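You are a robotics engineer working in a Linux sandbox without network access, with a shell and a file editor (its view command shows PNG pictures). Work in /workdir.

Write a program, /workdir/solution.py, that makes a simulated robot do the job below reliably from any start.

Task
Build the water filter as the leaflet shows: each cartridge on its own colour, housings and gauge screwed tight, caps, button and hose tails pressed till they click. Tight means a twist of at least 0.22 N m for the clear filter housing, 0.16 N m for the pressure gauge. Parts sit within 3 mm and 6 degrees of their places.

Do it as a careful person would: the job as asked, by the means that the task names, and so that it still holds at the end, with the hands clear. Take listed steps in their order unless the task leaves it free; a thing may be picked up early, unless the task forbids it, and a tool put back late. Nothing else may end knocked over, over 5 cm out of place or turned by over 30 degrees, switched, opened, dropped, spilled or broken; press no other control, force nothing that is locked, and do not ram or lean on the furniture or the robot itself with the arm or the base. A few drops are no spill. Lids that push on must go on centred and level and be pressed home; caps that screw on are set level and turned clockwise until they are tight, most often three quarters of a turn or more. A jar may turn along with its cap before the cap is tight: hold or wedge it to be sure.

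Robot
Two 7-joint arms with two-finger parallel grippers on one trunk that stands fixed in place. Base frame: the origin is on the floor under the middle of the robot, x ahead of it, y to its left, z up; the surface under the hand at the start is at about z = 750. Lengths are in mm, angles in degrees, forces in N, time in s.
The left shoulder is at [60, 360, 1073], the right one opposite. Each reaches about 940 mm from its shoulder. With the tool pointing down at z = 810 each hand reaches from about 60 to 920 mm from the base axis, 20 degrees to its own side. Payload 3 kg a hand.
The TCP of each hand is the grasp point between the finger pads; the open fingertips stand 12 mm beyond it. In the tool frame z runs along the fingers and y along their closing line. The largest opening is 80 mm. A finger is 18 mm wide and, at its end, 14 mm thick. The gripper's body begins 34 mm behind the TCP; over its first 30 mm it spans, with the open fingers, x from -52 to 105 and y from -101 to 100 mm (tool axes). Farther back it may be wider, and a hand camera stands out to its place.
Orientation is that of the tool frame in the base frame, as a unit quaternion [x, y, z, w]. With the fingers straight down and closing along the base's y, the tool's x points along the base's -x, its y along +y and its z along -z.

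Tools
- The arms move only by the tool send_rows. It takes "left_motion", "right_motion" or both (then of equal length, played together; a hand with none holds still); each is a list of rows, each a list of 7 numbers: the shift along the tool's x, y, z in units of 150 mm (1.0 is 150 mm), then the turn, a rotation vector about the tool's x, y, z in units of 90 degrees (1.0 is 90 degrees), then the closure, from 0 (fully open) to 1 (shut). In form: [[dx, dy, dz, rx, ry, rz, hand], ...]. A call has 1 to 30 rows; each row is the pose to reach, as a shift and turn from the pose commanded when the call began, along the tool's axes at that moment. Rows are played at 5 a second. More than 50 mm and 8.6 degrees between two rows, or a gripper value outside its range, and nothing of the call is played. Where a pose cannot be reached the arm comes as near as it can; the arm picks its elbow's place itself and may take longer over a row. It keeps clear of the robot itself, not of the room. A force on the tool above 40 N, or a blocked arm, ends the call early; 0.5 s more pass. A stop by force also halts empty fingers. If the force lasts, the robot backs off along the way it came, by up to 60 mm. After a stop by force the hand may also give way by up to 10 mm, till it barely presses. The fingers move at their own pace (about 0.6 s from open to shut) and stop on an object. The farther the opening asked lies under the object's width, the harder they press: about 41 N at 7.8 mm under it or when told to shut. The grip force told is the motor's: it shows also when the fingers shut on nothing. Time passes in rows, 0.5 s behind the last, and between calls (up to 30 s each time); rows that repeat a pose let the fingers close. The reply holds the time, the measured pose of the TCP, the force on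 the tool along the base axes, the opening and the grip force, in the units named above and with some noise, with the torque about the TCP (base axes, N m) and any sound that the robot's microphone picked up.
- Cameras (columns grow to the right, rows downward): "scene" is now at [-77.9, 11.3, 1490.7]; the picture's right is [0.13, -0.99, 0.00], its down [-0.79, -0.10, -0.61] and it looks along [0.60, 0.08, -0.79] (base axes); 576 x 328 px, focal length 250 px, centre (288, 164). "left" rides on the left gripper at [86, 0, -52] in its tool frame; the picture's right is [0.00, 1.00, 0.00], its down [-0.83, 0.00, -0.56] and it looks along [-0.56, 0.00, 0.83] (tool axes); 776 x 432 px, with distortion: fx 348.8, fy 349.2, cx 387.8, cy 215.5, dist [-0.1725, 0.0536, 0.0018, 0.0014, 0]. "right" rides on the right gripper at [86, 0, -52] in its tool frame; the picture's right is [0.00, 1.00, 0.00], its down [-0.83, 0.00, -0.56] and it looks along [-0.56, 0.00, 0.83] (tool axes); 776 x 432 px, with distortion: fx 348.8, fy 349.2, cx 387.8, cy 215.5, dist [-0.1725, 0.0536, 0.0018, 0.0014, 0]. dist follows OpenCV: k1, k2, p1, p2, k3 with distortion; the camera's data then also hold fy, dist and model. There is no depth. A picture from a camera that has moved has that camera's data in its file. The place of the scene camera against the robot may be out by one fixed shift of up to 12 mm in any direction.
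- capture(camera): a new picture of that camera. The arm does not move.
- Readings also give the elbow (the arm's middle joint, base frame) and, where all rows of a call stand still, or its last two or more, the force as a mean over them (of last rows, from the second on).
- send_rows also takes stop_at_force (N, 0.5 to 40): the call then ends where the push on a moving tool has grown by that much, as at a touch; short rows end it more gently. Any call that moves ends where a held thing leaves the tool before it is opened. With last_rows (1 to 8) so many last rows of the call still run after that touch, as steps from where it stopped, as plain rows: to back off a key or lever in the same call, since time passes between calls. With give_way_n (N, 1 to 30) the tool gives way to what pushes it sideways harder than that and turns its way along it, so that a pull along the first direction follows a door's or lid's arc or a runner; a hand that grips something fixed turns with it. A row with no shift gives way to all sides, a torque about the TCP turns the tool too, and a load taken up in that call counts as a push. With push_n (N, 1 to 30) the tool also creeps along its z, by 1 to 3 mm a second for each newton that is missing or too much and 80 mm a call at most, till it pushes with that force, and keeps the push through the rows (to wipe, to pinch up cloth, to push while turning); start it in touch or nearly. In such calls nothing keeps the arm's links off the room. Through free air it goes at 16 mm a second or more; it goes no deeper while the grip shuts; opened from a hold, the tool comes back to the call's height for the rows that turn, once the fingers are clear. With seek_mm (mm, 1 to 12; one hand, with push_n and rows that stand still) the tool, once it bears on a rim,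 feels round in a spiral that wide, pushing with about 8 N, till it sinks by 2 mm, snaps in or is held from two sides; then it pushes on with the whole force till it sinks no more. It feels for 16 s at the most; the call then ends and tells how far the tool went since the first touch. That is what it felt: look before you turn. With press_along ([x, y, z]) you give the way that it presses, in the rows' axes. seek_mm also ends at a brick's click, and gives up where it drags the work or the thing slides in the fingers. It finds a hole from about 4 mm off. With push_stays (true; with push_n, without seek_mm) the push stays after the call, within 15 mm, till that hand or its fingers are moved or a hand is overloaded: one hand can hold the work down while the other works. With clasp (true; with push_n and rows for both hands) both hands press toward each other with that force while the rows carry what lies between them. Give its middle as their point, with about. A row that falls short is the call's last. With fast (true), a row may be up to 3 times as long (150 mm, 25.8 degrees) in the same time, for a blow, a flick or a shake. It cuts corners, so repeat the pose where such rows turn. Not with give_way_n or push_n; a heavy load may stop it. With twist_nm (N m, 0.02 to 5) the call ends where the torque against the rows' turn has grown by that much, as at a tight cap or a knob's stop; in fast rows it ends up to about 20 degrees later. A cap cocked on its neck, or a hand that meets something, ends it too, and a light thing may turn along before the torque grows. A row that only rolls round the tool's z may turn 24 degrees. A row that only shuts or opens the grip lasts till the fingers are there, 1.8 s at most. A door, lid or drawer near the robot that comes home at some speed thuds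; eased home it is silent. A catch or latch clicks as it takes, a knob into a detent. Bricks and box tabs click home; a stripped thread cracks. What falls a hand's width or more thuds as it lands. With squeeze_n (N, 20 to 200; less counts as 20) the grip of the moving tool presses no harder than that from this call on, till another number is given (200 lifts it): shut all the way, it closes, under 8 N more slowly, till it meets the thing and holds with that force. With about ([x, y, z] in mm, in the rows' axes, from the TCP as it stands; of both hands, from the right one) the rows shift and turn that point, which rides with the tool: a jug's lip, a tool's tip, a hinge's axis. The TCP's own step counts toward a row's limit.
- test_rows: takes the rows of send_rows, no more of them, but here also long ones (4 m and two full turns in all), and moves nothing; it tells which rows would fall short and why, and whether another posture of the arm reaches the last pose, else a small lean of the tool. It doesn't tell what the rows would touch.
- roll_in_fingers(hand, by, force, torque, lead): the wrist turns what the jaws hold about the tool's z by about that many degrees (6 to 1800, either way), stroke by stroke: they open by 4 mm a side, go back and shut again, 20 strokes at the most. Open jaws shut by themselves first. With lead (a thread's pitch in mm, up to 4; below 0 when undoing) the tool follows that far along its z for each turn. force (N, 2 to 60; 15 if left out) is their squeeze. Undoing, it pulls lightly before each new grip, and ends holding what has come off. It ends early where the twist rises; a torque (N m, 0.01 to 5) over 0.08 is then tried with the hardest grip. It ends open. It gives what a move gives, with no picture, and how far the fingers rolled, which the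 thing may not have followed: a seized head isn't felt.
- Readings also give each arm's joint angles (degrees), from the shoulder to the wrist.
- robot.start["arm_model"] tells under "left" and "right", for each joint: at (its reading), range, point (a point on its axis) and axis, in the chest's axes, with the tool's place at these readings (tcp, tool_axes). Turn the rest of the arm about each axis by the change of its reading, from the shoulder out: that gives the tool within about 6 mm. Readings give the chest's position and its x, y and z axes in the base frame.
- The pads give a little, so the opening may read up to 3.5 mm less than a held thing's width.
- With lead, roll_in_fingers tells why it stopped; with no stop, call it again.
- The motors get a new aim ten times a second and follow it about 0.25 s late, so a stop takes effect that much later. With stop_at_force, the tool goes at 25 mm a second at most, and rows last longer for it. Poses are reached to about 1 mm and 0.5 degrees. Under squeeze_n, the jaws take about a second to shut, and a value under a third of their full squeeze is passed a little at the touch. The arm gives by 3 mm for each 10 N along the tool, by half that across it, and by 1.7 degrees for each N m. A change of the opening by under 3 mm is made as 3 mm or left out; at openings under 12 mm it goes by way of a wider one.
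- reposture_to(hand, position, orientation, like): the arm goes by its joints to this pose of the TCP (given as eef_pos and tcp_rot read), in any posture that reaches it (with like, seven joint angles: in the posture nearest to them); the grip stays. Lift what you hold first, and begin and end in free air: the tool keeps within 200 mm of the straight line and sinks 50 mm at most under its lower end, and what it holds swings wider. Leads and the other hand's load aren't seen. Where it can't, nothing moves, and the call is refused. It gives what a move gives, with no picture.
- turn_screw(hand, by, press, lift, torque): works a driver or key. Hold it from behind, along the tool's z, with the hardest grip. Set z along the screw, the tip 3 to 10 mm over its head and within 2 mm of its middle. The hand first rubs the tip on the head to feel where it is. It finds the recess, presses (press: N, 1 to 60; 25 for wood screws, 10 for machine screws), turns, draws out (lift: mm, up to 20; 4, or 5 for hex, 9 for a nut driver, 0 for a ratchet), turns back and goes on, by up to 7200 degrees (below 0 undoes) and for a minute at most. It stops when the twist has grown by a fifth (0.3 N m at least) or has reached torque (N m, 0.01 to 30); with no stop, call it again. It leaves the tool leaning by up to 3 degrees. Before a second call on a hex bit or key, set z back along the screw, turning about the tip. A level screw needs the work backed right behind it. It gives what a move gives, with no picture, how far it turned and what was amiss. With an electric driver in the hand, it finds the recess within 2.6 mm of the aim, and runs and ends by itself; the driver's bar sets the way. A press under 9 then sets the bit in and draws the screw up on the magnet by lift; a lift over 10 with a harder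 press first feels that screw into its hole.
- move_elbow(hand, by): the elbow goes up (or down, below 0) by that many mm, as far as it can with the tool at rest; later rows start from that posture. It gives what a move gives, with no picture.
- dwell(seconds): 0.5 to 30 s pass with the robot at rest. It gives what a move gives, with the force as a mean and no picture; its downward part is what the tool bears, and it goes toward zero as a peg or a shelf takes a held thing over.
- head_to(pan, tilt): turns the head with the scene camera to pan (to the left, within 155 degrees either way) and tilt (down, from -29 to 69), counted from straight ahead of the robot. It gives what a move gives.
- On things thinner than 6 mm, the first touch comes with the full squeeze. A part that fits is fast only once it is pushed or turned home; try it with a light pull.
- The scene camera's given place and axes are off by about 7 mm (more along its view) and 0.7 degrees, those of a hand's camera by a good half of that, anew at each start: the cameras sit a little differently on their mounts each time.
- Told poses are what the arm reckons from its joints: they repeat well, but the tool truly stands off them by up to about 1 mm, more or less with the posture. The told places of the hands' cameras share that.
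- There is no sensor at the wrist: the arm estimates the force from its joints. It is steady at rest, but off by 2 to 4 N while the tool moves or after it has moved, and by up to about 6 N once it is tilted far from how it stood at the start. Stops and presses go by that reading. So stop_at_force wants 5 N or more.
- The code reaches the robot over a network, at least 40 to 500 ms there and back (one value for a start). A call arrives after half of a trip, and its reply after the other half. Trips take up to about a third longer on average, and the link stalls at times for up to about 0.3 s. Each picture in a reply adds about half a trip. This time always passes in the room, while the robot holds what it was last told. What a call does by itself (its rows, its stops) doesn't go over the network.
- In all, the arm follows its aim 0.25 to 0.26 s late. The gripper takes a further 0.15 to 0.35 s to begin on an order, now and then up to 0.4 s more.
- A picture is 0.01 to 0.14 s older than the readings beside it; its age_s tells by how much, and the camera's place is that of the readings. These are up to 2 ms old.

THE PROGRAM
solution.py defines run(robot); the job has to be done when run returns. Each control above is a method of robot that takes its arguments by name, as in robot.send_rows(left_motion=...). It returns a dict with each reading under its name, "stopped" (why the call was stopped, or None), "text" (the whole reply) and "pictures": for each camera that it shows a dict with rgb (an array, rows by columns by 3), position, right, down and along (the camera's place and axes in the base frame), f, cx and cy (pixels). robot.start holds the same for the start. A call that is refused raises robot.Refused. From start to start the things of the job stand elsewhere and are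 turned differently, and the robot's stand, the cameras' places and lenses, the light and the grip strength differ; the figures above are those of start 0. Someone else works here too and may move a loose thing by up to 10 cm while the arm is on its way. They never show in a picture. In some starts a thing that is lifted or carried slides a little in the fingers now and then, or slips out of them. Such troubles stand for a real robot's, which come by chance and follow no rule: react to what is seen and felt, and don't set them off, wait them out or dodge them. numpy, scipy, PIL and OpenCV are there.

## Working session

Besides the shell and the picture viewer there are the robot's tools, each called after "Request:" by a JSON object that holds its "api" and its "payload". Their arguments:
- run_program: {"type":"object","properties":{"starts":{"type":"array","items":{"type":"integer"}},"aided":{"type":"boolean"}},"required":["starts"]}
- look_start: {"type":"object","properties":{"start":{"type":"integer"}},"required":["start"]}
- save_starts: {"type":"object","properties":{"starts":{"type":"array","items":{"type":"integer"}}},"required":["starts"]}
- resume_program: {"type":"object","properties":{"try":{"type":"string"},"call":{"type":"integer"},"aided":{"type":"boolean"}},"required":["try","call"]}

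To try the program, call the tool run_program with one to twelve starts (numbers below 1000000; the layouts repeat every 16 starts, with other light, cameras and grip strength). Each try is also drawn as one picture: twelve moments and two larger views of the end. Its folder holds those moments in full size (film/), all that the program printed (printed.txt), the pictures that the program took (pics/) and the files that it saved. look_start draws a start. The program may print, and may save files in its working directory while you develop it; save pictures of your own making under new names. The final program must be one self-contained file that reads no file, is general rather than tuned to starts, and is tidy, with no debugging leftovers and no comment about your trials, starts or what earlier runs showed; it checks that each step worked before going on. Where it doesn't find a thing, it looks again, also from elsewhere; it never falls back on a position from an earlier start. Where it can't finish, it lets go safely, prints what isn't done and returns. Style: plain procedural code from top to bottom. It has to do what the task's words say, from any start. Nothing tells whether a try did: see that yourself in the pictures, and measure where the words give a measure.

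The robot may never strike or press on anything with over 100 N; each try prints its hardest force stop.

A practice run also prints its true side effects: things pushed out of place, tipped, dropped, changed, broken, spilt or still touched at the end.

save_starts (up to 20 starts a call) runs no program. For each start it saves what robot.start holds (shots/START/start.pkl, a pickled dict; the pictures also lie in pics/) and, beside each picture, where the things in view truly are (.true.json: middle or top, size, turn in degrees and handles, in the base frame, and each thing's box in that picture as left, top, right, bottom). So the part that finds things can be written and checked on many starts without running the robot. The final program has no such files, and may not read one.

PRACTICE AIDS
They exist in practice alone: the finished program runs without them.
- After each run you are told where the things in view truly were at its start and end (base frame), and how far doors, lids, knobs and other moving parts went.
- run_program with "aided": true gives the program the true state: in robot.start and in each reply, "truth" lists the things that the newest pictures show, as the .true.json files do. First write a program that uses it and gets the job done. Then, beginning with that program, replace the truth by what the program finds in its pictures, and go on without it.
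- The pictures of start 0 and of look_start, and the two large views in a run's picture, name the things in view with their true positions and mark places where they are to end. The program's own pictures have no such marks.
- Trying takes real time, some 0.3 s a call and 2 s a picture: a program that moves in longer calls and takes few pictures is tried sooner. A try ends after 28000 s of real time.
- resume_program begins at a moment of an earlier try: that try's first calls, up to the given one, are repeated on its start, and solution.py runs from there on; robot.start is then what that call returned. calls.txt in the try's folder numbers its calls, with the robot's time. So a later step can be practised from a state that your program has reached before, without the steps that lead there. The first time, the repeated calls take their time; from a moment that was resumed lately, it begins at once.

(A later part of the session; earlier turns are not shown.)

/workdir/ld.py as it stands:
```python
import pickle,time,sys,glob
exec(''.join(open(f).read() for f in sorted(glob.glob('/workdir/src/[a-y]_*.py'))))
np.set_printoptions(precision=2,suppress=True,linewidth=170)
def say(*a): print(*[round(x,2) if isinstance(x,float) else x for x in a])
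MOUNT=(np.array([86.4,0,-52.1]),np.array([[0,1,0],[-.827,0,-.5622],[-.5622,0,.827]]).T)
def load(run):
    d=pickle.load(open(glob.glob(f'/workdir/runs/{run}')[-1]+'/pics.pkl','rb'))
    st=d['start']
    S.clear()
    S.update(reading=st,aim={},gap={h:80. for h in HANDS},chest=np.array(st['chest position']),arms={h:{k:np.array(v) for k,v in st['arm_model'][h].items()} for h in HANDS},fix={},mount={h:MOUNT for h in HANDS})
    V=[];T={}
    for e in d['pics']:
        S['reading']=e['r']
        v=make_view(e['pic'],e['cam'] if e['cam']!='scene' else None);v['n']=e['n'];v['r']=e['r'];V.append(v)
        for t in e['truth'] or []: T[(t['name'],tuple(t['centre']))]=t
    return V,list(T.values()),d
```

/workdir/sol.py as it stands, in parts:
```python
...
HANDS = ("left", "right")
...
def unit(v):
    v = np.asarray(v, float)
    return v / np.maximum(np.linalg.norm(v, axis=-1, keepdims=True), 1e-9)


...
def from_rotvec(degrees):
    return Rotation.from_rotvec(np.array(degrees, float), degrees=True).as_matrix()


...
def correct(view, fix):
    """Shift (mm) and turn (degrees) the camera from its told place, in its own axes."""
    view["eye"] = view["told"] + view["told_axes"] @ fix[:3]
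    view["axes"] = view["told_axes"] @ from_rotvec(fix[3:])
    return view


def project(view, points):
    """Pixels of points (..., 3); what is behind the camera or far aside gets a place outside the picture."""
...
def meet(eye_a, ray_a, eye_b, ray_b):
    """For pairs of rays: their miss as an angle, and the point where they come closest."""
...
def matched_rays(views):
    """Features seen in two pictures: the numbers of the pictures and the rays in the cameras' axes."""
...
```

Request:
{"api": "run_program", "payload": {"starts": [48,49,50,51,52,53,54,55,56,57,58,59], "aided": true}}

```text
start 48: the program ran to its end; ended at 50 s after 34 calls; force stops 0; side effects: none; picture: runs/006_start48/film.png
truly, at the start (base frame, mm): blue filter base middle [564.0, 43.0, 790.0], turned 95.0 degrees; red sealing ring middle [398.0, -250.0, 772.0], turned -90.0 degrees; white sediment cartridge middle [423.0, 427.0, 810.0], turned 132.0 degrees; red sealing ring middle [490.0, -250.0, 772.0], turned -90.0 degrees; black carbon cartridge middle [601.0, 307.0, 810.0], turned -173.0 degrees; red sealing ring middle [582.0, -250.0, 772.0], turned -90.0 degrees; orange resin cartridge middle [418.0, 19.0, 810.0], turned 58.0 degrees; brass hose tail middle [434.0, -84.0, 766.0], turned -46.0 degrees; brass hose tail middle [333.0, -34.0, 761.0], turned -178.0 degrees; yellow air vent button middle [386.0, 319.0, 766.0], turned 132.0 degrees; pressure gauge middle [337.0, -332.0, 766.0], turned 172.0 degrees; green end cap middle [493.0, -142.0, 764.0], turned -58.0 degrees; green end cap middle [367.0, -102.0, 764.0], turned 37.0 degrees; green end cap middle [663.0, -138.0, 757.0], turned 153.0 degrees; clear filter housing middle [354.0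, 384.0, 784.0], turned -15.0 degrees; clear filter housing middle [374.0, 119.0, 784.0], turned -124.0 degrees
truly, at the end (base frame, mm): blue filter base middle [564.0, 43.0, 790.0], turned 95.0 degrees; white sediment cartridge middle [423.0, 427.0, 810.0], turned 132.0 degrees; black carbon cartridge middle [601.0, 307.0, 810.0], turned -173.0 degrees; yellow air vent button middle [386.0, 319.0, 766.0], turned 132.0 degrees; clear filter housing middle [354.0, 384.0, 784.0], turned -15.0 degrees; clear filter housing middle [374.0, 119.0, 784.0], turned -124.0 degrees; clear filter housing middle [571.0, 432.0, 784.0], turned -15.0 degrees

start 49: the program ran to its end; ended at 54 s after 34 calls; force stops 0; side effects: none; picture: runs/006_start49/film.png
truly, at the start (base frame, mm): blue filter base middle [698.0, 3.0, 789.0], turned 87.0 degrees; red sealing ring middle [486.0, -343.0, 772.0], turned -91.0 degrees; white sediment cartridge middle [571.0, 193.0, 810.0], turned -9.0 degrees; red sealing ring middle [578.0, -345.0, 772.0], turned -91.0 degrees; black carbon cartridge middle [701.0, 192.0, 810.0], turned 42.0 degrees; red sealing ring middle [670.0, -347.0, 772.0], turned -91.0 degrees; orange resin cartridge middle [449.0, 211.0, 810.0], turned 144.0 degrees; brass hose tail middle [580.0, 72.0, 766.0], turned 59.0 degrees; brass hose tail middle [503.0, 10.0, 766.0], turned 149.0 degrees; yellow air vent button middle [519.0, -194.0, 766.0], turned -16.0 degrees; pressure gauge middle [506.0, -74.0, 772.0], turned 164.0 degrees; green end cap middle [436.0, 78.0, 763.0], turned 64.0 degrees; green end cap middle [587.0, -209.0, 764.0], turned 21.0 degrees; green end cap middle [692.0, -191.0, 764.0], turned -113.0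 degrees; clear filter housing middle [469.0, 345.0, 783.0], turned -10.0 degrees; clear filter housing middle [583.0, 326.0, 784.0], turned 104.0 degrees
truly, at the end (base frame, mm): blue filter base middle [698.0, 3.0, 789.0], turned 87.0 degrees; white sediment cartridge middle [571.0, 193.0, 810.0], turned -9.0 degrees; black carbon cartridge middle [701.0, 192.0, 810.0], turned 42.0 degrees; orange resin cartridge middle [449.0, 211.0, 810.0], turned 144.0 degrees; brass hose tail middle [580.0, 72.0, 766.0], turned 59.0 degrees; clear filter housing middle [469.0, 345.0, 783.0], turned -10.0 degrees; clear filter housing middle [583.0, 326.0, 784.0], turned 104.0 degrees; clear filter housing middle [686.0, 319.0, 784.0], turned 171.0 degrees

start 50: the program ran to its end; ended at 60 s after 34 calls; force stops 0; side effects: none; picture: runs/006_start50/film.png
truly, at the start (base frame, mm): blue filter base middle [525.0, 12.0, 790.0], turned -91.0 degrees; red sealing ring middle [390.0, -296.0, 772.0], turned -91.0 degrees; white sediment cartridge middle [539.0, 351.0, 810.0], turned -83.0 degrees; red sealing ring middle [482.0, -297.0, 772.0], turned -91.0 degrees; black carbon cartridge middle [653.0, 174.0, 803.0], turned 50.0 degrees; red sealing ring middle [574.0, -298.0, 772.0], turned -91.0 degrees; orange resin cartridge middle [540.0, 202.0, 810.0], turned 25.0 degrees; brass hose tail middle [358.0, 280.0, 766.0], turned 53.0 degrees; brass hose tail middle [417.0, -134.0, 766.0], turned 47.0 degrees; yellow air vent button middle [431.0, 170.0, 766.0], turned 169.0 degrees; pressure gauge middle [414.0, -57.0, 772.0], turned -146.0 degrees; green end cap middle [336.0, -21.0, 763.0], turned 94.0 degrees; green end cap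 middle [443.0, -177.0, 764.0], turned 54.0 degrees; green end cap middle [660.0, -205.0, 757.0], turned -16.0 degrees; clear filter housing middle [362.0, 72.0, 784.0], turned 55.0 degrees; clear filter housing middle [455.0, 357.0, 784.0], turned -17.0 degrees
truly, at the end (base frame, mm): blue filter base middle [525.0, 12.0, 790.0], turned -91.0 degrees; white sediment cartridge middle [539.0, 351.0, 810.0], turned -83.0 degrees; black carbon cartridge middle [653.0, 174.0, 803.0], turned 50.0 degrees; orange resin cartridge middle [540.0, 202.0, 810.0], turned 25.0 degrees; brass hose tail middle [358.0, 280.0, 766.0], turned 53.0 degrees; yellow air vent button middle [431.0, 170.0, 766.0], turned 169.0 degrees; clear filter housing middle [362.0, 72.0, 784.0], turned 55.0 degrees; clear filter housing middle [455.0, 357.0, 784.0], turned -17.0 degrees; clear filter housing middle [580.0, 422.0, 782.0], turned 143.0 degrees

start 51: the program ran to its end; ended at 56 s after 34 calls; force stops 0; side effects: none; picture: runs/006_start51/film.png
truly, at the start (base frame, mm): blue filter base middle [528.0, 75.0, 790.0], turned -91.0 degrees; red sealing ring middle [405.0, -297.0, 772.0], turned -90.0 degrees; white sediment cartridge middle [532.0, 251.0, 810.0], turned -88.0 degrees; red sealing ring middle [497.0, -297.0, 772.0], turned -90.0 degrees; black carbon cartridge middle [639.0, 255.0, 810.0], turned -176.0 degrees; red sealing ring middle [589.0, -297.0, 772.0], turned -90.0 degrees; orange resin cartridge middle [413.0, 143.0, 810.0], turned -113.0 degrees; brass hose tail middle [386.0, 26.0, 766.0], turned 116.0 degrees; brass hose tail middle [433.0, 74.0, 766.0], turned 148.0 degrees; pressure gauge middle [331.0, -106.0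, 764.0], turned -96.0 degrees; green end cap middle [364.0, -193.0, 764.0], turned -124.0 degrees; green end cap middle [419.0, -60.0, 764.0], turned 6.0 degrees; green end cap middle [721.0, -227.0, 757.0], turned 158.0 degrees; clear filter housing middle [371.0, 318.0, 785.0], turned 33.0 degrees; clear filter housing middle [499.0, 378.0, 784.0], turned 82.0 degrees; clear filter housing middle [643.0, 380.0, 784.0], turned -27.0 degrees
truly, at the end (base frame, mm): blue filter base middle [528.0, 75.0, 790.0], turned -91.0 degrees; white sediment cartridge middle [532.0, 251.0, 810.0], turned -88.0 degrees; black carbon cartridge middle [639.0, 255.0, 810.0], turned -176.0 degrees; orange resin cartridge middle [413.0, 143.0, 810.0], turned -113.0 degrees; brass hose tail middle [433.0, 74.0, 766.0], turned 148.0 degrees; yellow air vent button middle [366.0, 201.0, 766.0], turned 100.0 degrees; clear filter housing middle [371.0, 318.0, 785.0], turned 33.0 degrees; clear filter housing middle [499.0, 378.0, 784.0], turned 82.0 degrees; clear filter housing middle [643.0, 380.0, 784.0], turned -27.0 degrees

start 52: the program ran to its end; ended at 51 s after 34 calls; force stops 0; side effects: none; picture: runs/006_start52/film.png
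truly, at the start (base frame, mm): blue filter base middle [530.0, 110.0, 790.0], turned -90.0 degrees; red sealing ring middle [398.0, -200.0, 772.0], turned -90.0 degrees; white sediment cartridge middle [497.0, 547.0, 766.0], turned -5.0 degrees; red sealing ring middle [490.0, -200.0, 772.0], turned -90.0 degrees; black carbon cartridge middle [703.0, 411.0, 767.0], turned -84.0 degrees; red sealing ring middle [582.0, -200.0, 772.0], turned -90.0 degrees; orange resin cartridge middle [407.0, 9.0, 810.0], turned -169.0 degrees; brass hose tail middle [405.0, 115.0, 766.0], turned 29.0 degrees; brass hose tail middle [461.0, -54.0, 766.0], turned -86.0 degrees; yellow air vent button middle [335.0, 376.0, 758.0], turned 143.0 degrees; pressure gauge middle [351.0, 78.0, 772.0], turned -135.0 degrees; green end cap middle [413.0, -55.0, 764.0], turned -162.0 degrees; green end cap middle [332.0, -16.0, 757.0], turned 157.0 degrees; green end cap middle [668.0, -181.0, 757.0], turned -5.0 degrees; clear filter housing middle [327.0, 614.0, 777.0], turned -79.0 degrees; clear filter housing middle [325.0, 219.0, 781.0], turned -127.0 degrees
truly, at the end (base frame, mm): blue filter base middle [530.0, 110.0, 790.0], turned -90.0 degrees; white sediment cartridge middle [497.0, 547.0, 766.0], turned -5.0 degrees; black carbon cartridge middle [703.0, 411.0, 767.0], turned -84.0 degrees; brass hose tail middle [405.0, 115.0, 766.0], turned 29.0 degrees; yellow air vent button middle [335.0, 376.0, 758.0], turned 143.0 degrees; pressure gauge middle [351.0, 78.0, 772.0], turned -135.0 degrees; clear filter housing middle [327.0, 614.0, 777.0], turned -79.0 degrees; clear filter housing middle [325.0, 219.0, 781.0], turned -127.0 degrees; clear filter housing middle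 [597.0, 466.0, 784.0], turned -105.0 degrees

start 53: the program ran to its end; ended at 51 s after 34 calls; force stops 0; side effects: none; picture: runs/006_start53/film.png
truly, at the start (base frame, mm): blue filter base middle [481.0, 51.0, 790.0], turned -78.0 degrees; red sealing ring middle [353.0, -289.0, 772.0], turned -90.0 degrees; white sediment cartridge middle [450.0, 255.0, 810.0], turned 104.0 degrees; red sealing ring middle [445.0, -290.0, 772.0], turned -90.0 degrees; black carbon cartridge middle [565.0, 258.0, 810.0], turned -7.0 degrees; red sealing ring middle [537.0, -290.0, 772.0], turned -90.0 degrees; orange resin cartridge middle [398.0, 268.0, 810.0], turned -13.0 degrees; brass hose tail middle [330.0, 189.0, 766.0], turned -82.0 degrees; brass hose tail middle [333.0, 117.0, 766.0], turned -98.0 degrees; yellow air vent button middle [330.0, -6.0, 766.0], turned 113.0 degrees; pressure gauge middle [380.0, -151.0, 772.0], turned 86.0 degrees; green end cap middle [329.0, -134.0, 764.0], turned -172.0 degrees; green end cap middle [467.0, -149.0, 764.0], turned 166.0 degrees; green end cap middle [597.0, -200.0, 762.0], turned 164.0 degrees; clear filter housing middle [322.0, 340.0, 784.0], turned 12.0 degrees; clear filter housing middle [431.0, 403.0, 783.0], turned 40.0 degrees
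truly, at the end (base frame, mm): blue filter base middle [481.0, 51.0, 790.0], turned -78.0 degrees; white sediment cartridge middle [450.0, 255.0, 810.0], turned 104.0 degrees; black carbon cartridge middle [565.0, 258.0, 810.0], turned -7.0 degrees; orange resin cartridge middle [398.0, 268.0, 810.0], turned -13.0 degrees; brass hose tail middle [333.0, 117.0, 766.0], turned -98.0 degrees; clear filter housing middle [322.0, 340.0, 784.0], turned 12.0 degrees; clear filter housing middle [431.0, 403.0, 783.0], turned 40.0 degrees; clear filter housing middle [529.0, 380.0, 784.0], turned -22.0 degrees; clothes peg jaw middle [488.0, -769.0, 860.0], turned to -0.0 degrees (shut 0.0, open 18.0); clothes peg middle [499.0, -768.0, 860.0], turned -85.0 degrees
truly, parts that move: clothes peg jaw turns from 0 (shut) to 18 (open) degrees: -0 at the start, -0 to -0 on the way, -0 at the end

start 54: the program ran to its end; ended at 60 s after 34 calls; force stops 0; side effects: none; picture: runs/006_start54/film.png
truly, at the start (base frame, mm): blue filter base middle [680.0, 60.0, 790.0], turned -90.0 degrees; red sealing ring middle [548.0, -250.0, 772.0], turned -90.0 degrees; white sediment cartridge middle [565.0, 217.0, 810.0], turned 163.0 degrees; red sealing ring middle [640.0, -250.0, 772.0], turned -90.0 degrees; black carbon cartridge middle [803.0, 290.0, 803.0], turned -12.0 degrees; red sealing ring middle [732.0, -250.0, 772.0], turned -90.0 degrees; orange resin cartridge middle [558.0, 305.0, 810.0], turned -145.0 degrees; brass hose tail middle [605.0, -140.0, 766.0], turned -17.0 degrees; brass hose tail middle [512.0, 204.0, 766.0], turned -18.0 degrees; yellow air vent button middle [485.0, -118.0, 762.0], turned 35.0 degrees;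 pressure gauge middle [532.0, 52.0, 772.0], turned 72.0 degrees; green end cap middle [552.0, -8.0, 764.0], turned -151.0 degrees; green end cap middle [572.0, -85.0, 764.0], turned 38.0 degrees; green end cap middle [716.0, -118.0, 764.0], turned -79.0 degrees; clear filter housing middle [641.0, 265.0, 833.0], turned -173.0 degrees; clear filter housing middle [536.0, 134.0, 785.0], turned -55.0 degrees
truly, at the end (base frame, mm): blue filter base middle [680.0, 60.0, 790.0], turned -90.0 degrees; white sediment cartridge middle [565.0, 217.0, 810.0], turned 163.0 degrees; black carbon cartridge middle [803.0, 290.0, 803.0], turned -12.0 degrees; orange resin cartridge middle [558.0, 305.0, 810.0], turned -145.0 degrees; brass hose tail middle [512.0, 204.0, 766.0], turned -18.0 degrees; pressure gauge middle [532.0, 52.0, 772.0], turned 72.0 degrees; clear filter housing middle [641.0, 265.0, 833.0], turned -173.0 degrees; clear filter housing middle [536.0, 134.0, 785.0], turned -55.0 degrees; clear filter housing middle [853.0, 370.0, 777.0], turned -49.0 degrees

start 55: the program ran to its end; ended at 51 s after 34 calls; force stops 0; side effects: none; picture: runs/006_start55/film.png
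truly, at the start (base frame, mm): blue filter base middle [530.0, 10.0, 790.0], turned -90.0 degrees; red sealing ring middle [398.0, -300.0, 772.0], turned -90.0 degrees; white sediment cartridge middle [541.0, 197.0, 810.0], turned 154.0 degrees; red sealing ring middle [490.0, -300.0, 772.0], turned -90.0 degrees; black carbon cartridge middle [613.0, 224.0, 810.0], turned -163.0 degrees; red sealing ring middle [582.0, -300.0, 772.0], turned -90.0 degrees; orange resin cartridge middle [503.0, 294.0, 810.0], turned -145.0 degrees; brass hose tail middle [360.0, 256.0, 766.0], turned -177.0 degrees; brass hose tail middle [418.0, 214.0, 766.0], turned -45.0 degrees; yellow air vent button middle [326.0, 83.0, 760.0], turned -84.0 degrees; pressure gauge middle [415.0, -9.0, 772.0], turned 50.0 degrees; green end cap middle [372.0, -96.0, 764.0], turned -49.0 degrees; green end cap middle [508.0, -154.0, 764.0], turned 71.0 degrees; green end cap middle [663.0, -236.0, 757.0], turned 101.0 degrees; clear filter housing middle [396.0, 393.0, 783.0], turned 36.0 degrees; clear filter housing middle [411.0, 79.0, 785.0], turned -152.0 degrees
truly, at the end (base frame, mm): blue filter base middle [530.0, 10.0, 790.0], turned -90.0 degrees; white sediment cartridge middle [541.0, 197.0, 810.0], turned 154.0 degrees; black carbon cartridge middle [613.0, 224.0, 810.0], turned -163.0 degrees; orange resin cartridge middle [503.0, 294.0, 810.0], turned -145.0 degrees; brass hose tail middle [360.0, 256.0, 766.0], turned -177.0 degrees; brass hose tail middle [418.0, 214.0, 766.0], turned -45.0 degrees; clear filter housing middle [396.0, 393.0, 783.0], turned 36.0 degrees; clear filter housing middle [411.0, 79.0, 785.0], turned -152.0 degrees; clear filter housing middle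 [641.0, 399.0, 777.0], turned 150.0 degrees

start 56: the program ran to its end; ended at 58 s after 34 calls; force stops 0; side effects: none; picture: runs/006_start56/film.png
truly, at the start (base frame, mm): blue filter base middle [525.0, 36.0, 790.0], turned -104.0 degrees; red sealing ring middle [398.0, -250.0, 772.0], turned -90.0 degrees; white sediment cartridge middle [370.0, 106.0, 810.0], turned -156.0 degrees; red sealing ring middle [490.0, -250.0, 772.0], turned -90.0 degrees; black carbon cartridge middle [560.0, 219.0, 810.0], turned 169.0 degrees; red sealing ring middle [582.0, -250.0, 772.0], turned -90.0 degrees; orange resin cartridge middle [401.0, 355.0, 810.0], turned 54.0 degrees; brass hose tail middle [335.0, 344.0, 761.0], turned -164.0 degrees; brass hose tail middle [353.0, 42.0, 766.0], turned -52.0 degrees; yellow air vent button middle [393.0, -64.0, 766.0], turned -138.0 degrees; pressure gauge middle [499.0, 254.0, 772.0], turned 143.0 degrees; green end cap middle [330.0, -27.0, 757.0], turned 73.0 degrees; green end cap middle [340.0, -152.0, 763.0], turned 33.0 degrees; green end cap middle [664.0, -227.0, 757.0], turned -105.0 degrees; clear filter housing middle [331.0, 195.0, 782.0], turned -126.0 degrees; clear filter housing middle [499.0, 344.0, 785.0], turned -32.0 degrees
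truly, at the end (base frame, mm): blue filter base middle [525.0, 36.0, 790.0], turned -104.0 degrees; white sediment cartridge middle [370.0, 106.0, 810.0], turned -156.0 degrees; black carbon cartridge middle [560.0, 219.0, 810.0], turned 169.0 degrees; orange resin cartridge middle [401.0, 355.0, 810.0], turned 54.0 degrees; brass hose tail middle [335.0, 344.0, 761.0], turned -164.0 degrees; brass hose tail middle [353.0, 42.0, 766.0], turned -52.0 degrees; pressure gauge middle [499.0, 254.0, 772.0], turned 143.0 degrees; clear filter housing middle [331.0, 195.0, 782.0], turned -126.0 degrees; clear filter housing middle [499.0, 344.0, 785.0], turned -32.0 degrees; clear filter housing middle [677.0, 389.0, 777.0], turned 93.0 degrees

start 57: the program ran to its end; ended at 52 s after 34 calls; force stops 0; side effects: none; picture: runs/006_start57/film.png
truly, at the start (base frame, mm): blue filter base middle [530.0, 110.0, 790.0], turned -90.0 degrees; red sealing ring middle [398.0, -200.0, 772.0], turned -90.0 degrees; white sediment cartridge middle [398.0, 203.0, 810.0], turned -95.0 degrees; red sealing ring middle [490.0, -200.0, 772.0], turned -90.0 degrees; black carbon cartridge middle [616.0, 292.0, 810.0], turned 164.0 degrees; red sealing ring middle [582.0, -200.0, 772.0], turned -90.0 degrees; orange resin cartridge middle [422.0, 277.0, 810.0], turned -17.0 degrees; brass hose tail middle [377.0, 252.0, 766.0], turned -57.0 degrees; brass hose tail middle [388.0, -40.0, 766.0], turned -135.0 degrees; yellow air vent button middle [352.0, 175.0, 766.0], turned -31.0 degrees; pressure gauge middle [377.0, 111.0, 772.0], turned -34.0 degrees; green end cap middle [335.0, -53.0, 761.0], turned -160.0 degrees; green end cap middle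 [432.0, -62.0, 764.0], turned -78.0 degrees; green end cap middle [609.0, -89.0, 764.0], turned 135.0 degrees; clear filter housing middle [401.0, 400.0, 785.0], turned 79.0 degrees; clear filter housing middle [495.0, 288.0, 833.0], turned 86.0 degrees
truly, at the end (base frame, mm): blue filter base middle [530.0, 110.0, 790.0], turned -90.0 degrees; black carbon cartridge middle [616.0, 292.0, 810.0], turned 164.0 degrees; orange resin cartridge middle [422.0, 277.0, 810.0], turned -17.0 degrees; brass hose tail middle [377.0, 252.0, 766.0], turned -57.0 degrees; yellow air vent button middle [352.0, 175.0, 766.0], turned -31.0 degrees; pressure gauge middle [377.0, 111.0, 772.0], turned -34.0 degrees; clear filter housing middle [401.0, 400.0, 785.0], turned 79.0 degrees; clear filter housing middle [495.0, 288.0, 833.0], turned 86.0 degrees; clear filter housing middle [620.0, 390.0, 784.0], turned 63.0 degrees

start 58: the program ran to its end; ended at 59 s after 34 calls; force stops 0; side effects: none; picture: runs/006_start58/film.png
truly, at the start (base frame, mm): blue filter base middle [656.0, 37.0, 790.0], turned -92.0 degrees; red sealing ring middle [498.0, -250.0, 772.0], turned -90.0 degrees; white sediment cartridge middle [528.0, 486.0, 766.0], turned 0.0 degrees; red sealing ring middle [590.0, -250.0, 772.0], turned -90.0 degrees; black carbon cartridge middle [730.0, 309.0, 810.0], turned 72.0 degrees; red sealing ring middle [682.0, -250.0, 772.0], turned -90.0 degrees; orange resin cartridge middle [457.0, -14.0, 810.0], turned 32.0 degrees; brass hose tail middle [504.0, 147.0, 766.0], turned -58.0 degrees; brass hose tail middle [432.0, -214.0, 762.0], turned 179.0 degrees; yellow air vent button middle [553.0, 255.0, 766.0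], turned 176.0 degrees; pressure gauge middle [467.0, -111.0, 772.0], turned 123.0 degrees; green end cap middle [515.0, 195.0, 764.0], turned -22.0 degrees; green end cap middle [559.0, -142.0, 764.0], turned 92.0 degrees; green end cap middle [746.0, -160.0, 761.0], turned 61.0 degrees; clear filter housing middle [477.0, 356.0, 785.0], turned 6.0 degrees; clear filter housing middle [616.0, 339.0, 785.0], turned 16.0 degrees
truly, at the end (base frame, mm): blue filter base middle [656.0, 37.0, 790.0], turned -92.0 degrees; white sediment cartridge middle [528.0, 486.0, 766.0], turned 0.0 degrees; black carbon cartridge middle [730.0, 309.0, 810.0], turned 72.0 degrees; yellow air vent button middle [553.0, 255.0, 766.0], turned 176.0 degrees; clear filter housing middle [477.0, 356.0, 785.0], turned 6.0 degrees; clear filter housing middle [616.0, 339.0, 785.0], turned 16.0 degrees; clear filter housing middle [714.0, 390.0, 784.0], turned -97.0 degrees

start 59: the program ran to its end; ended at 51 s after 34 calls; force stops 0; side effects: none; picture: runs/006_start59/film.png
truly, at the start (base frame, mm): blue filter base middle [581.0, -100.0, 790.0], turned 91.0 degrees; red sealing ring middle [406.0, -412.0, 772.0], turned -91.0 degrees; white sediment cartridge middle [421.0, -181.0, 810.0], turned 84.0 degrees; red sealing ring middle [498.0, -413.0, 772.0], turned -91.0 degrees; black carbon cartridge middle [611.0, 74.0, 810.0], turned 59.0 degrees; red sealing ring middle [590.0, -415.0, 772.0], turned -91.0 degrees; orange resin cartridge middle [510.0, 132.0, 810.0], turned 42.0 degrees; brass hose tail middle [381.0, -21.0, 766.0], turned -137.0 degrees; brass hose tail middle [341.0, -162.0, 761.0], turned -138.0 degrees; yellow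 air vent button middle [362.0, -111.0, 766.0], turned 130.0 degrees; pressure gauge middle [411.0, 37.0, 772.0], turned -173.0 degrees; green end cap middle [336.0, -201.0, 757.0], turned 58.0 degrees; green end cap middle [497.0, -273.0, 764.0], turned -11.0 degrees; green end cap middle [637.0, -289.0, 764.0], turned 58.0 degrees; clear filter housing middle [397.0, 198.0, 784.0], turned 26.0 degrees; clear filter housing middle [495.0, 234.0, 784.0], turned -62.0 degrees
truly, at the end (base frame, mm): blue filter base middle [581.0, -100.0, 790.0], turned 91.0 degrees; black carbon cartridge middle [611.0, 74.0, 810.0], turned 59.0 degrees; orange resin cartridge middle [510.0, 132.0, 810.0], turned 42.0 degrees; pressure gauge middle [411.0, 37.0, 772.0], turned -173.0 degrees; clear filter housing middle [397.0, 198.0, 784.0], turned 26.0 degrees; clear filter housing middle [495.0, 234.0, 784.0], turned -62.0 degrees; clear filter housing middle [660.0, 240.0, 784.0], turned -27.0 degrees
```

```bash
cd /workdir
for s in 48 51 52 55 56 59; do tail -1 runs/006_start$s/log.txt | cut -c1-40; stat -c %y runs/006_start$s/log.txt; done; grep -h unreach runs/006*/log.txt; df -h /workdir | tail -1; du -sh runs
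cat > t5.py <<'E'
exec(open('ld.py').read())
ims=[]
for s in range(48,60):
    V,T,d=load(f'006_start{s}')
    ims.append(cv2.resize(V[1]['rgb'][::-1,::-1,::-1],None,fx=.62,fy=.62,interpolation=cv2.INTER_AREA))
cv2.imwrite('v/a.png',np.vstack([np.hstack(ims[i:i+4]) for i in(0,4,8)]))
E
python3 t5.py
```

```text
#34 repost t=49.7 rt=55  R [249.8, -620.
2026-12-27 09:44:34.739665543 +0000
#34 repost t=56.3 rt=59  R [250.0, -619.
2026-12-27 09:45:05.059666994 +0000
#34 repost t=50.9 rt=54  R [250.2, -620.
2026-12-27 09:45:23.375667871 +0000
#34 repost t=51.4 rt=54  R [249.5, -620.
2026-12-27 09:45:21.355667774 +0000
#34 repost t=57.5 rt=57  R [250.5, -620.
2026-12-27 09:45:22.107667810 +0000
#34 repost t=51.3 rt=55  R [250.5, -620.
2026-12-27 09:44:33.555665486 +0000
/dev/vda        252G  1.9G   80G   3% /
427M	runs
```

View /workdir/v/a.png

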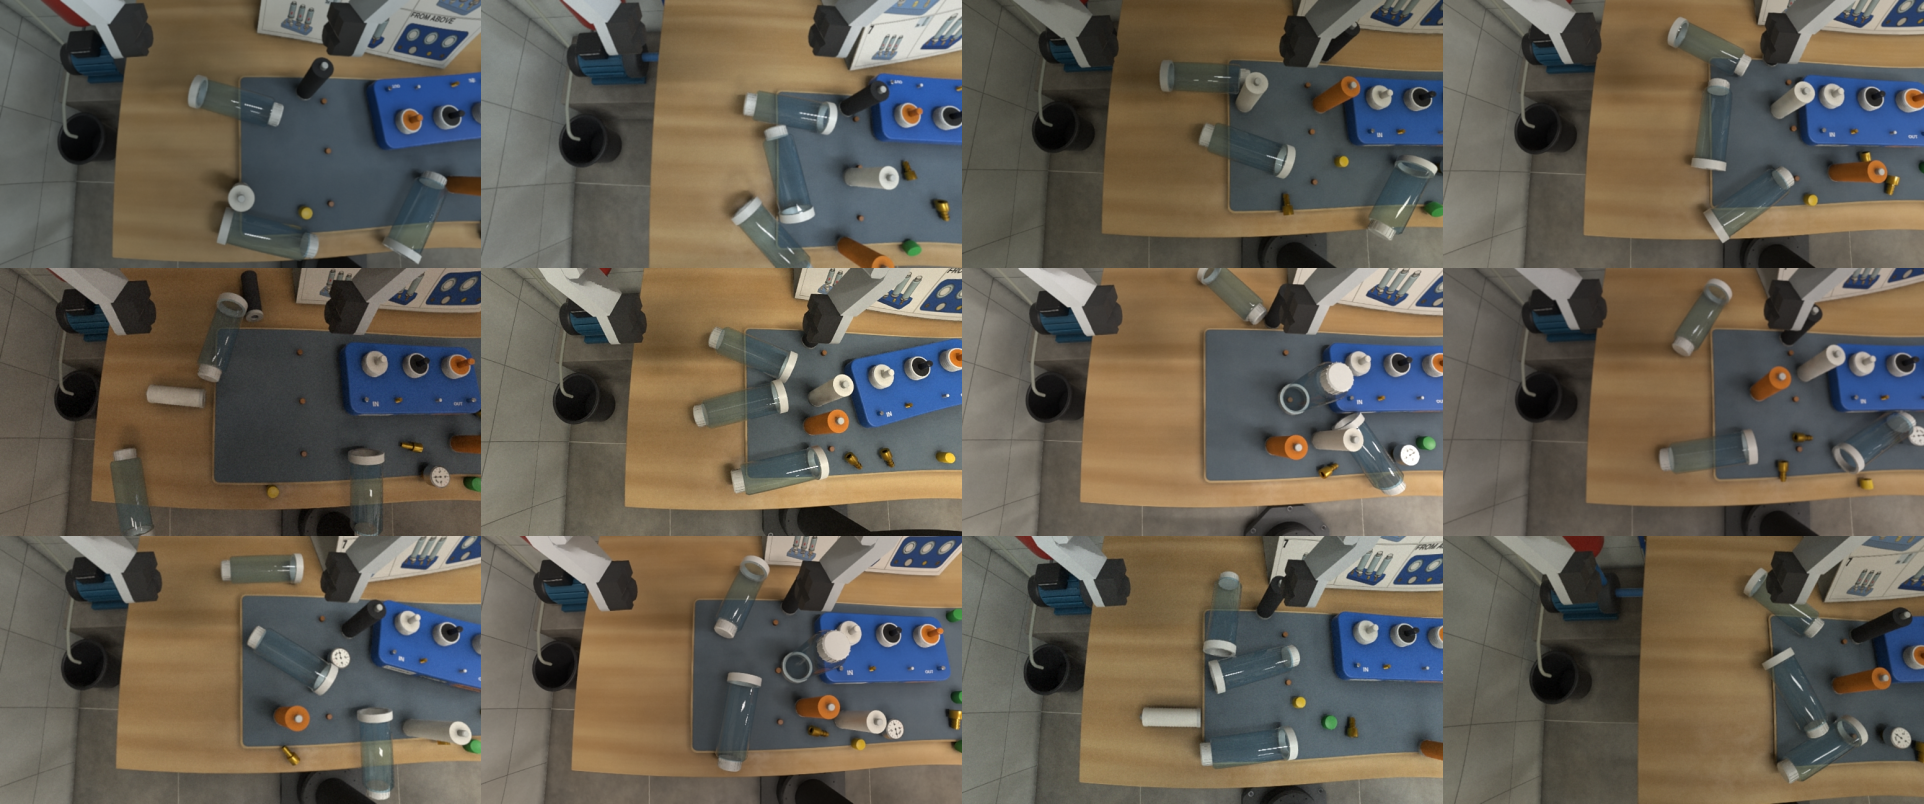

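```bash
cd /workdir; cat > t6.py <<'E'
exec(open('ld.py').read())
def sample(image,px):
    px=np.asarray(px,'f');sh=px.shape[:-1]
    o=cv2.remap(image,px.reshape(-1,sh[-1],2),None,cv2.INTER_LINEAR,borderMode=cv2.BORDER_REPLICATE)
    return o.reshape(sh+image.shape[2:])
def pad_edges(gap,D):
    w,z0,t1,t2,z1=D
    P=[];N=[];t=np.linspace(0,1,8)[:,None]
    for s in(-1,1):
        for a,b,n in(((w,t1,z0+2),(w,t1,z1-2),(0,1,0)),((w-2,t2,z0),(2-w,t2,z0),(0,1,0)),((w,2.5,z1),(w,t1-1.5,z1),(0,0,1)),((-w,1.5,z0),(-w,t2-1.5,z0),(-1,0,0))):
            p=(np.array(a)*(1-t)+np.array(b)*t+[0,gap/2,0])*[1,s,1]
            P.append(np.stack([p,p+(np.array(b)-a)*[1,s,1]*.02,p+np.array(n)*[1,s,1]*.3],1))
    return np.concatenate(P)
def pad_px(v,P):
    u=project(v,v['tcp']+P@v['tool_axes'].T)
    t=unit(u[:,1]-u[:,0]);n=t[:,::-1]*[1,-1];n*=np.sign(((u[:,2]-u[:,0])*n).sum(1))[:,None]
    return u[:,0],n
def measure(v,g,gap,D):
    u,n=pad_px(v,pad_edges(gap,D))
    g=cv2.GaussianBlur(g,(0,0),1)
    sh=np.stack(np.meshgrid(np.arange(-34,35.),np.arange(-34,35.)),-1).reshape(-1,1,2)
    out=[]
    for k in(slice(0,32),slice(32,64)):
        best=None
        sc=np.minimum(np.log(sample(g,u[k]+sh+2.5*n[k]))-np.log(sample(g,u[k]+sh-2.5*n[k])),.7).mean(1)-.5*np.log(sample(g,u[k]+sh-4*n[k])).mean(1)
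        c=u[k]+sh[sc.argmax()]
        s=np.arange(-7,7.01,.25);pr=sample(g,c[:,None]+n[k][:,None]*s[:,None]);d=pr[:,4:]-pr[:,:-4];s=s[2:-2]
        i=d.argmax(1);wt=np.maximum(d-.6*d.max(1,keepdims=True),0)*(np.abs(s-s[i][:,None])<2.5)
        off=(wt*s).sum(1)/np.maximum(wt.sum(1),1e-6)
        out.append(np.c_[c+n[k]*off[:,None],d.max(1)])
    return np.concatenate(out)
def lin(views):
    i,j,ra,rb=matched_rays(views)
    told=np.array([v['told'] for v in views]);ax=np.array([v['told_axes'] for v in views]);n=len(views)
    def miss(fi,fj):
        return 350*meet((told+ax@fi[:3])[i],np.einsum('nij,nj->ni',(ax@from_rotvec(fi[3:]))[i],ra),(told+ax@fj[:3])[j],np.einsum('nij,nj->ni',(ax@from_rotvec(fj[3:]))[j],rb))[0]
    z=np.zeros(6);m=miss(z,z);J=np.zeros((len(m),n,6))
    for k,e in enumerate(np.eye(6)*.1):
        J[np.arange(len(m)),i,k]=(miss(e,z)-m)/.1;J[np.arange(len(m)),j,k]=(miss(z,e)-m)/.1
    who=np.array([[v['hand']==h for h in HANDS] for v in views],float)
    J=np.hstack([np.einsum('mnk,nh->mhk',J,who).reshape(len(m),12),J.reshape(len(m),-1)])
    pr=np.diag(1/np.r_[np.tile([3,3,3,.4,.4,.4],2),np.tile([.3,.3,.3,.03,.03,.03],n)]**2);x=np.zeros(J.shape[1])
    for sc in[6,4,3,2,1.5,1,.8,.6,.6,.6,.6]:
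        r=m+J@x;w=1/(sc*sc+r*r);H=J.T@(J*w[:,None])+pr;x=-np.linalg.solve(H,J.T@(w*m))
    return x[:12],np.linalg.inv(np.linalg.inv(H)[:12,:12])
if __name__=='__main__':
    D0=np.array([8.75,-5,10,9,12]);data=[]
    for s in range(48,60):
        V,T,d=load(f'006_start{s}');V=[v for v in V if v['hand']]
        x,H=lin([v for v in V if v['gap']>70]);ms=[]
        for h in HANDS:
            vs=[v for v in V if v['hand']==h]
            g=np.mean([v['rgb'].mean(2) for v in vs[:5]],0).astype('f')+1
            ms.append([({k:a for k,a in vs[0].items() if k!='rgb'},measure(vs[0],g,80,D0),np.mean([v['gap'] for v in vs[:5]])),({k:a for k,a in vs[5].items() if k!='rgb'},measure(vs[5],vs[5]['rgb'].mean(2).astype('f')+1,vs[5]['gap'],D0),vs[5]['gap'])])
        data.append((x,H,ms));print(s,x)
    pickle.dump(data,open('v/cal.pkl','wb'))
E
python3 t6.py; cat > t7.py <<'E'
__name__='x';exec(open('t6.py').read())
data=pickle.load(open('v/cal.pkl','rb'));D0=np.array([8.75,-5,10,9,12])
def res(x,D,dat,use=(0,1)):
    x0,H,ms=dat;o=[np.linalg.cholesky(H).T@(x-x0)]
    for k in range(2):
        for u_ in use:
            v,m,gap=ms[k][u_]
            correct(v,x[6*k:6*k+6]);u,n=pad_px(v,pad_edges(gap,D));r=((m[:,:2]-u)*n).sum(1)/.8
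            o.append(np.sign(r)*np.sqrt(np.log1p(r*r)))
    return np.concatenate(o)
from scipy.sparse import lil_matrix
n=len(res(data[0][0],D0,data[0]));sp=lil_matrix((n*12,5+144));sp[:,:5]=1
for i in range(12): sp[n*i:n*i+n,5+12*i:17+12*i]=1
r=least_squares(lambda x:np.concatenate([res(x[5+12*i:17+12*i],x[:5],d) for i,d in enumerate(data)]),np.r_[D0,np.concatenate([d[0] for d in data])],jac_sparsity=sp,max_nfev=40,x_scale='jac')
print(r.x[:5]);X=r.x[5:].reshape(12,12);F=r.fun.reshape(12,-1)
for i in range(12):
    r2=least_squares(lambda x:res(x,r.x[:5],data[i],(0,)),data[i][0])
    print(X[i],'chi BA %.0f'%(F[i,:12]**2).sum(),'med',np.median(np.abs(F[i,12:])).round(2),'open only diff',(r2.x-X[i])[[0,1,2,6,7,8]])
print(X.reshape(-1,6).mean(0),X.reshape(-1,6).std(0),(X-[d[0] for d in data]).reshape(-1,6).mean(0))
print(np.median(F[:,12:].reshape(12,2,2,2,4,8),axis=(0,1,5)))
E
python3 t7.py
```

```text
48 [-0.7  -3.19  7.39 -0.09 -0.25  0.37 -2.68  2.85 -2.25  0.64 -0.2   0.41]
49 [ 1.88 -5.11  2.48  0.42  0.09 -0.46 -1.67  2.38  2.06  0.33 -0.04  0.51]
50 [-1.47 -0.32  2.87  0.33 -0.05 -0.27 -2.37 -1.39 -0.59  0.19  0.17 -0.26]
51 [-1.07 -2.02  0.54  0.01  0.04 -0.15 -3.18  5.9   1.84  0.11  0.04  0.1 ]
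52 [-0.76 -0.2   7.3   0.12  0.43 -0.1  -2.27  0.1  -6.38  0.01 -0.07 -0.03]
53 [  2.17   2.06  -0.89  -0.04   0.     0.24  -3.82   2.76 -10.07  -0.17   0.09   0.03]
54 [-1.01 -0.94  0.05  0.29  0.24  0.03  4.07 -1.16 -1.95 -0.08 -0.32 -0.52]
55 [ 1.06 -3.9   0.04 -0.01  0.03 -0.15  2.67  0.86 -2.84  0.16 -0.03  0.01]
56 [ 0.93 -1.39  0.44 -0.02 -0.15  0.1  -3.27  0.29  1.35  0.21 -0.04 -0.07]
57 [-1.85  1.45 -0.39  0.07 -0.3  -0.02  5.02  0.67 -2.97  0.17 -0.73  0.11]
58 [ 1.13 -1.09 -5.41  0.3   0.17 -0.09 -0.25  2.39 -1.68 -0.02 -0.16  0.39]
59 [ 0.29  0.42  3.9  -0.01 -0.02  0.05 -0.77 -2.19 -2.13 -0.13  0.27  0.04]
[ 8.34 -5.56  9.41  8.06  9.94]
[-0.55 -3.69  8.4  -0.1  -0.26  0.34 -2.27  3.62 -1.87  0.73 -0.24  0.36] chi BA 9 med 0.24 open only diff [-0.   -0.    0.02  0.    0.01 -0.  ]
[ 2.57 -4.85  3.59  0.49  0.06 -0.49 -1.63  2.12  3.5   0.35 -0.04  0.55] chi BA 13 med 0.2 open only diff [-0.03  0.01  0.04 -0.01  0.05  0.05]
[-1.94 -0.15  2.48  0.36 -0.   -0.25 -2.7  -1.11 -0.07  0.21  0.2  -0.23] chi BA 12 med 0.18 open only diff [-0.03  0.03  0.04 -0.01 -0.03 -0.05]
[-1.58 -2.9   1.66 -0.05  0.07 -0.15 -2.92  4.81  2.54  0.05  0.03  0.13] chi BA 13 med 0.2 open only diff [ 0.   -0.   -0.03  0.    0.05  0.08]
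[-1.04  0.7   7.32  0.2   0.46 -0.08 -2.24  0.7  -5.75  0.06 -0.07 -0.03] chi BA 10 med 0.24 open only diff [ 0.02  0.05  0.05 -0.   -0.02  0.  ]
[ 1.76  2.33 -1.05  0.02  0.05  0.19 -4.39  3.07 -9.3  -0.16  0.14  0.03] chi BA 13 med 0.19 open only diff [ 0.01  0.01  0.    0.05 -0.05 -0.06]
[-1.37 -1.25 -0.1   0.27  0.29  0.08  4.24 -0.78 -1.16 -0.04 -0.31 -0.48] chi BA 20 med 0.24 open only diff [-0.01  0.04  0.07 -0.03  0.02  0.03]
[ 0.85 -4.27  0.21 -0.04  0.05 -0.16  2.5   0.86 -2.62  0.17 -0.01  0.02] chi BA 2 med 0.19 open only diff [ 0.01 -0.03 -0.04  0.    0.06  0.04]
[ 0.88 -1.63  1.12 -0.03 -0.15  0.11 -3.54  0.77  1.78  0.27 -0.02 -0.05] chi BA 6 med 0.2 open only diff [-0.04  0.02 -0.01 -0.01 -0.    0.05]
[-2.28  2.36 -0.31  0.14 -0.28 -0.04  4.82  0.71 -2.92  0.15 -0.71  0.07] chi BA 10 med 0.23 open only diff [ 0.03  0.03  0.    0.04 -0.    0.01]
[ 1.19 -0.65 -5.68  0.35  0.17 -0.11  0.03  2.12 -1.39 -0.06 -0.19  0.36] chi BA 6 med 0.26 open only diff [-0.03 -0.04 -0.1  -0.03  0.02  0.01]
[ 0.22  0.43  5.05  0.03 -0.    0.05 -0.08 -2.16 -0.61 -0.1   0.23  0.06] chi BA 13 med 0.17 open only diff [ 0.    0.03  0.01 -0.02  0.01  0.02]
[-0.39  0.05  0.2   0.14 -0.02  0.01] [2.34 2.45 3.92 0.21 0.23 0.24] [-0.06  0.08  0.5   0.02  0.01  0.  ]
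[[[ 0.04  0.05  0.08  0.04]
  [ 0.09  0.05  0.12 -0.07]]

 [[-0.01 -0.1  -0.03  0.02]
  [-0.07 -0.   -0.    0.03]]]
```

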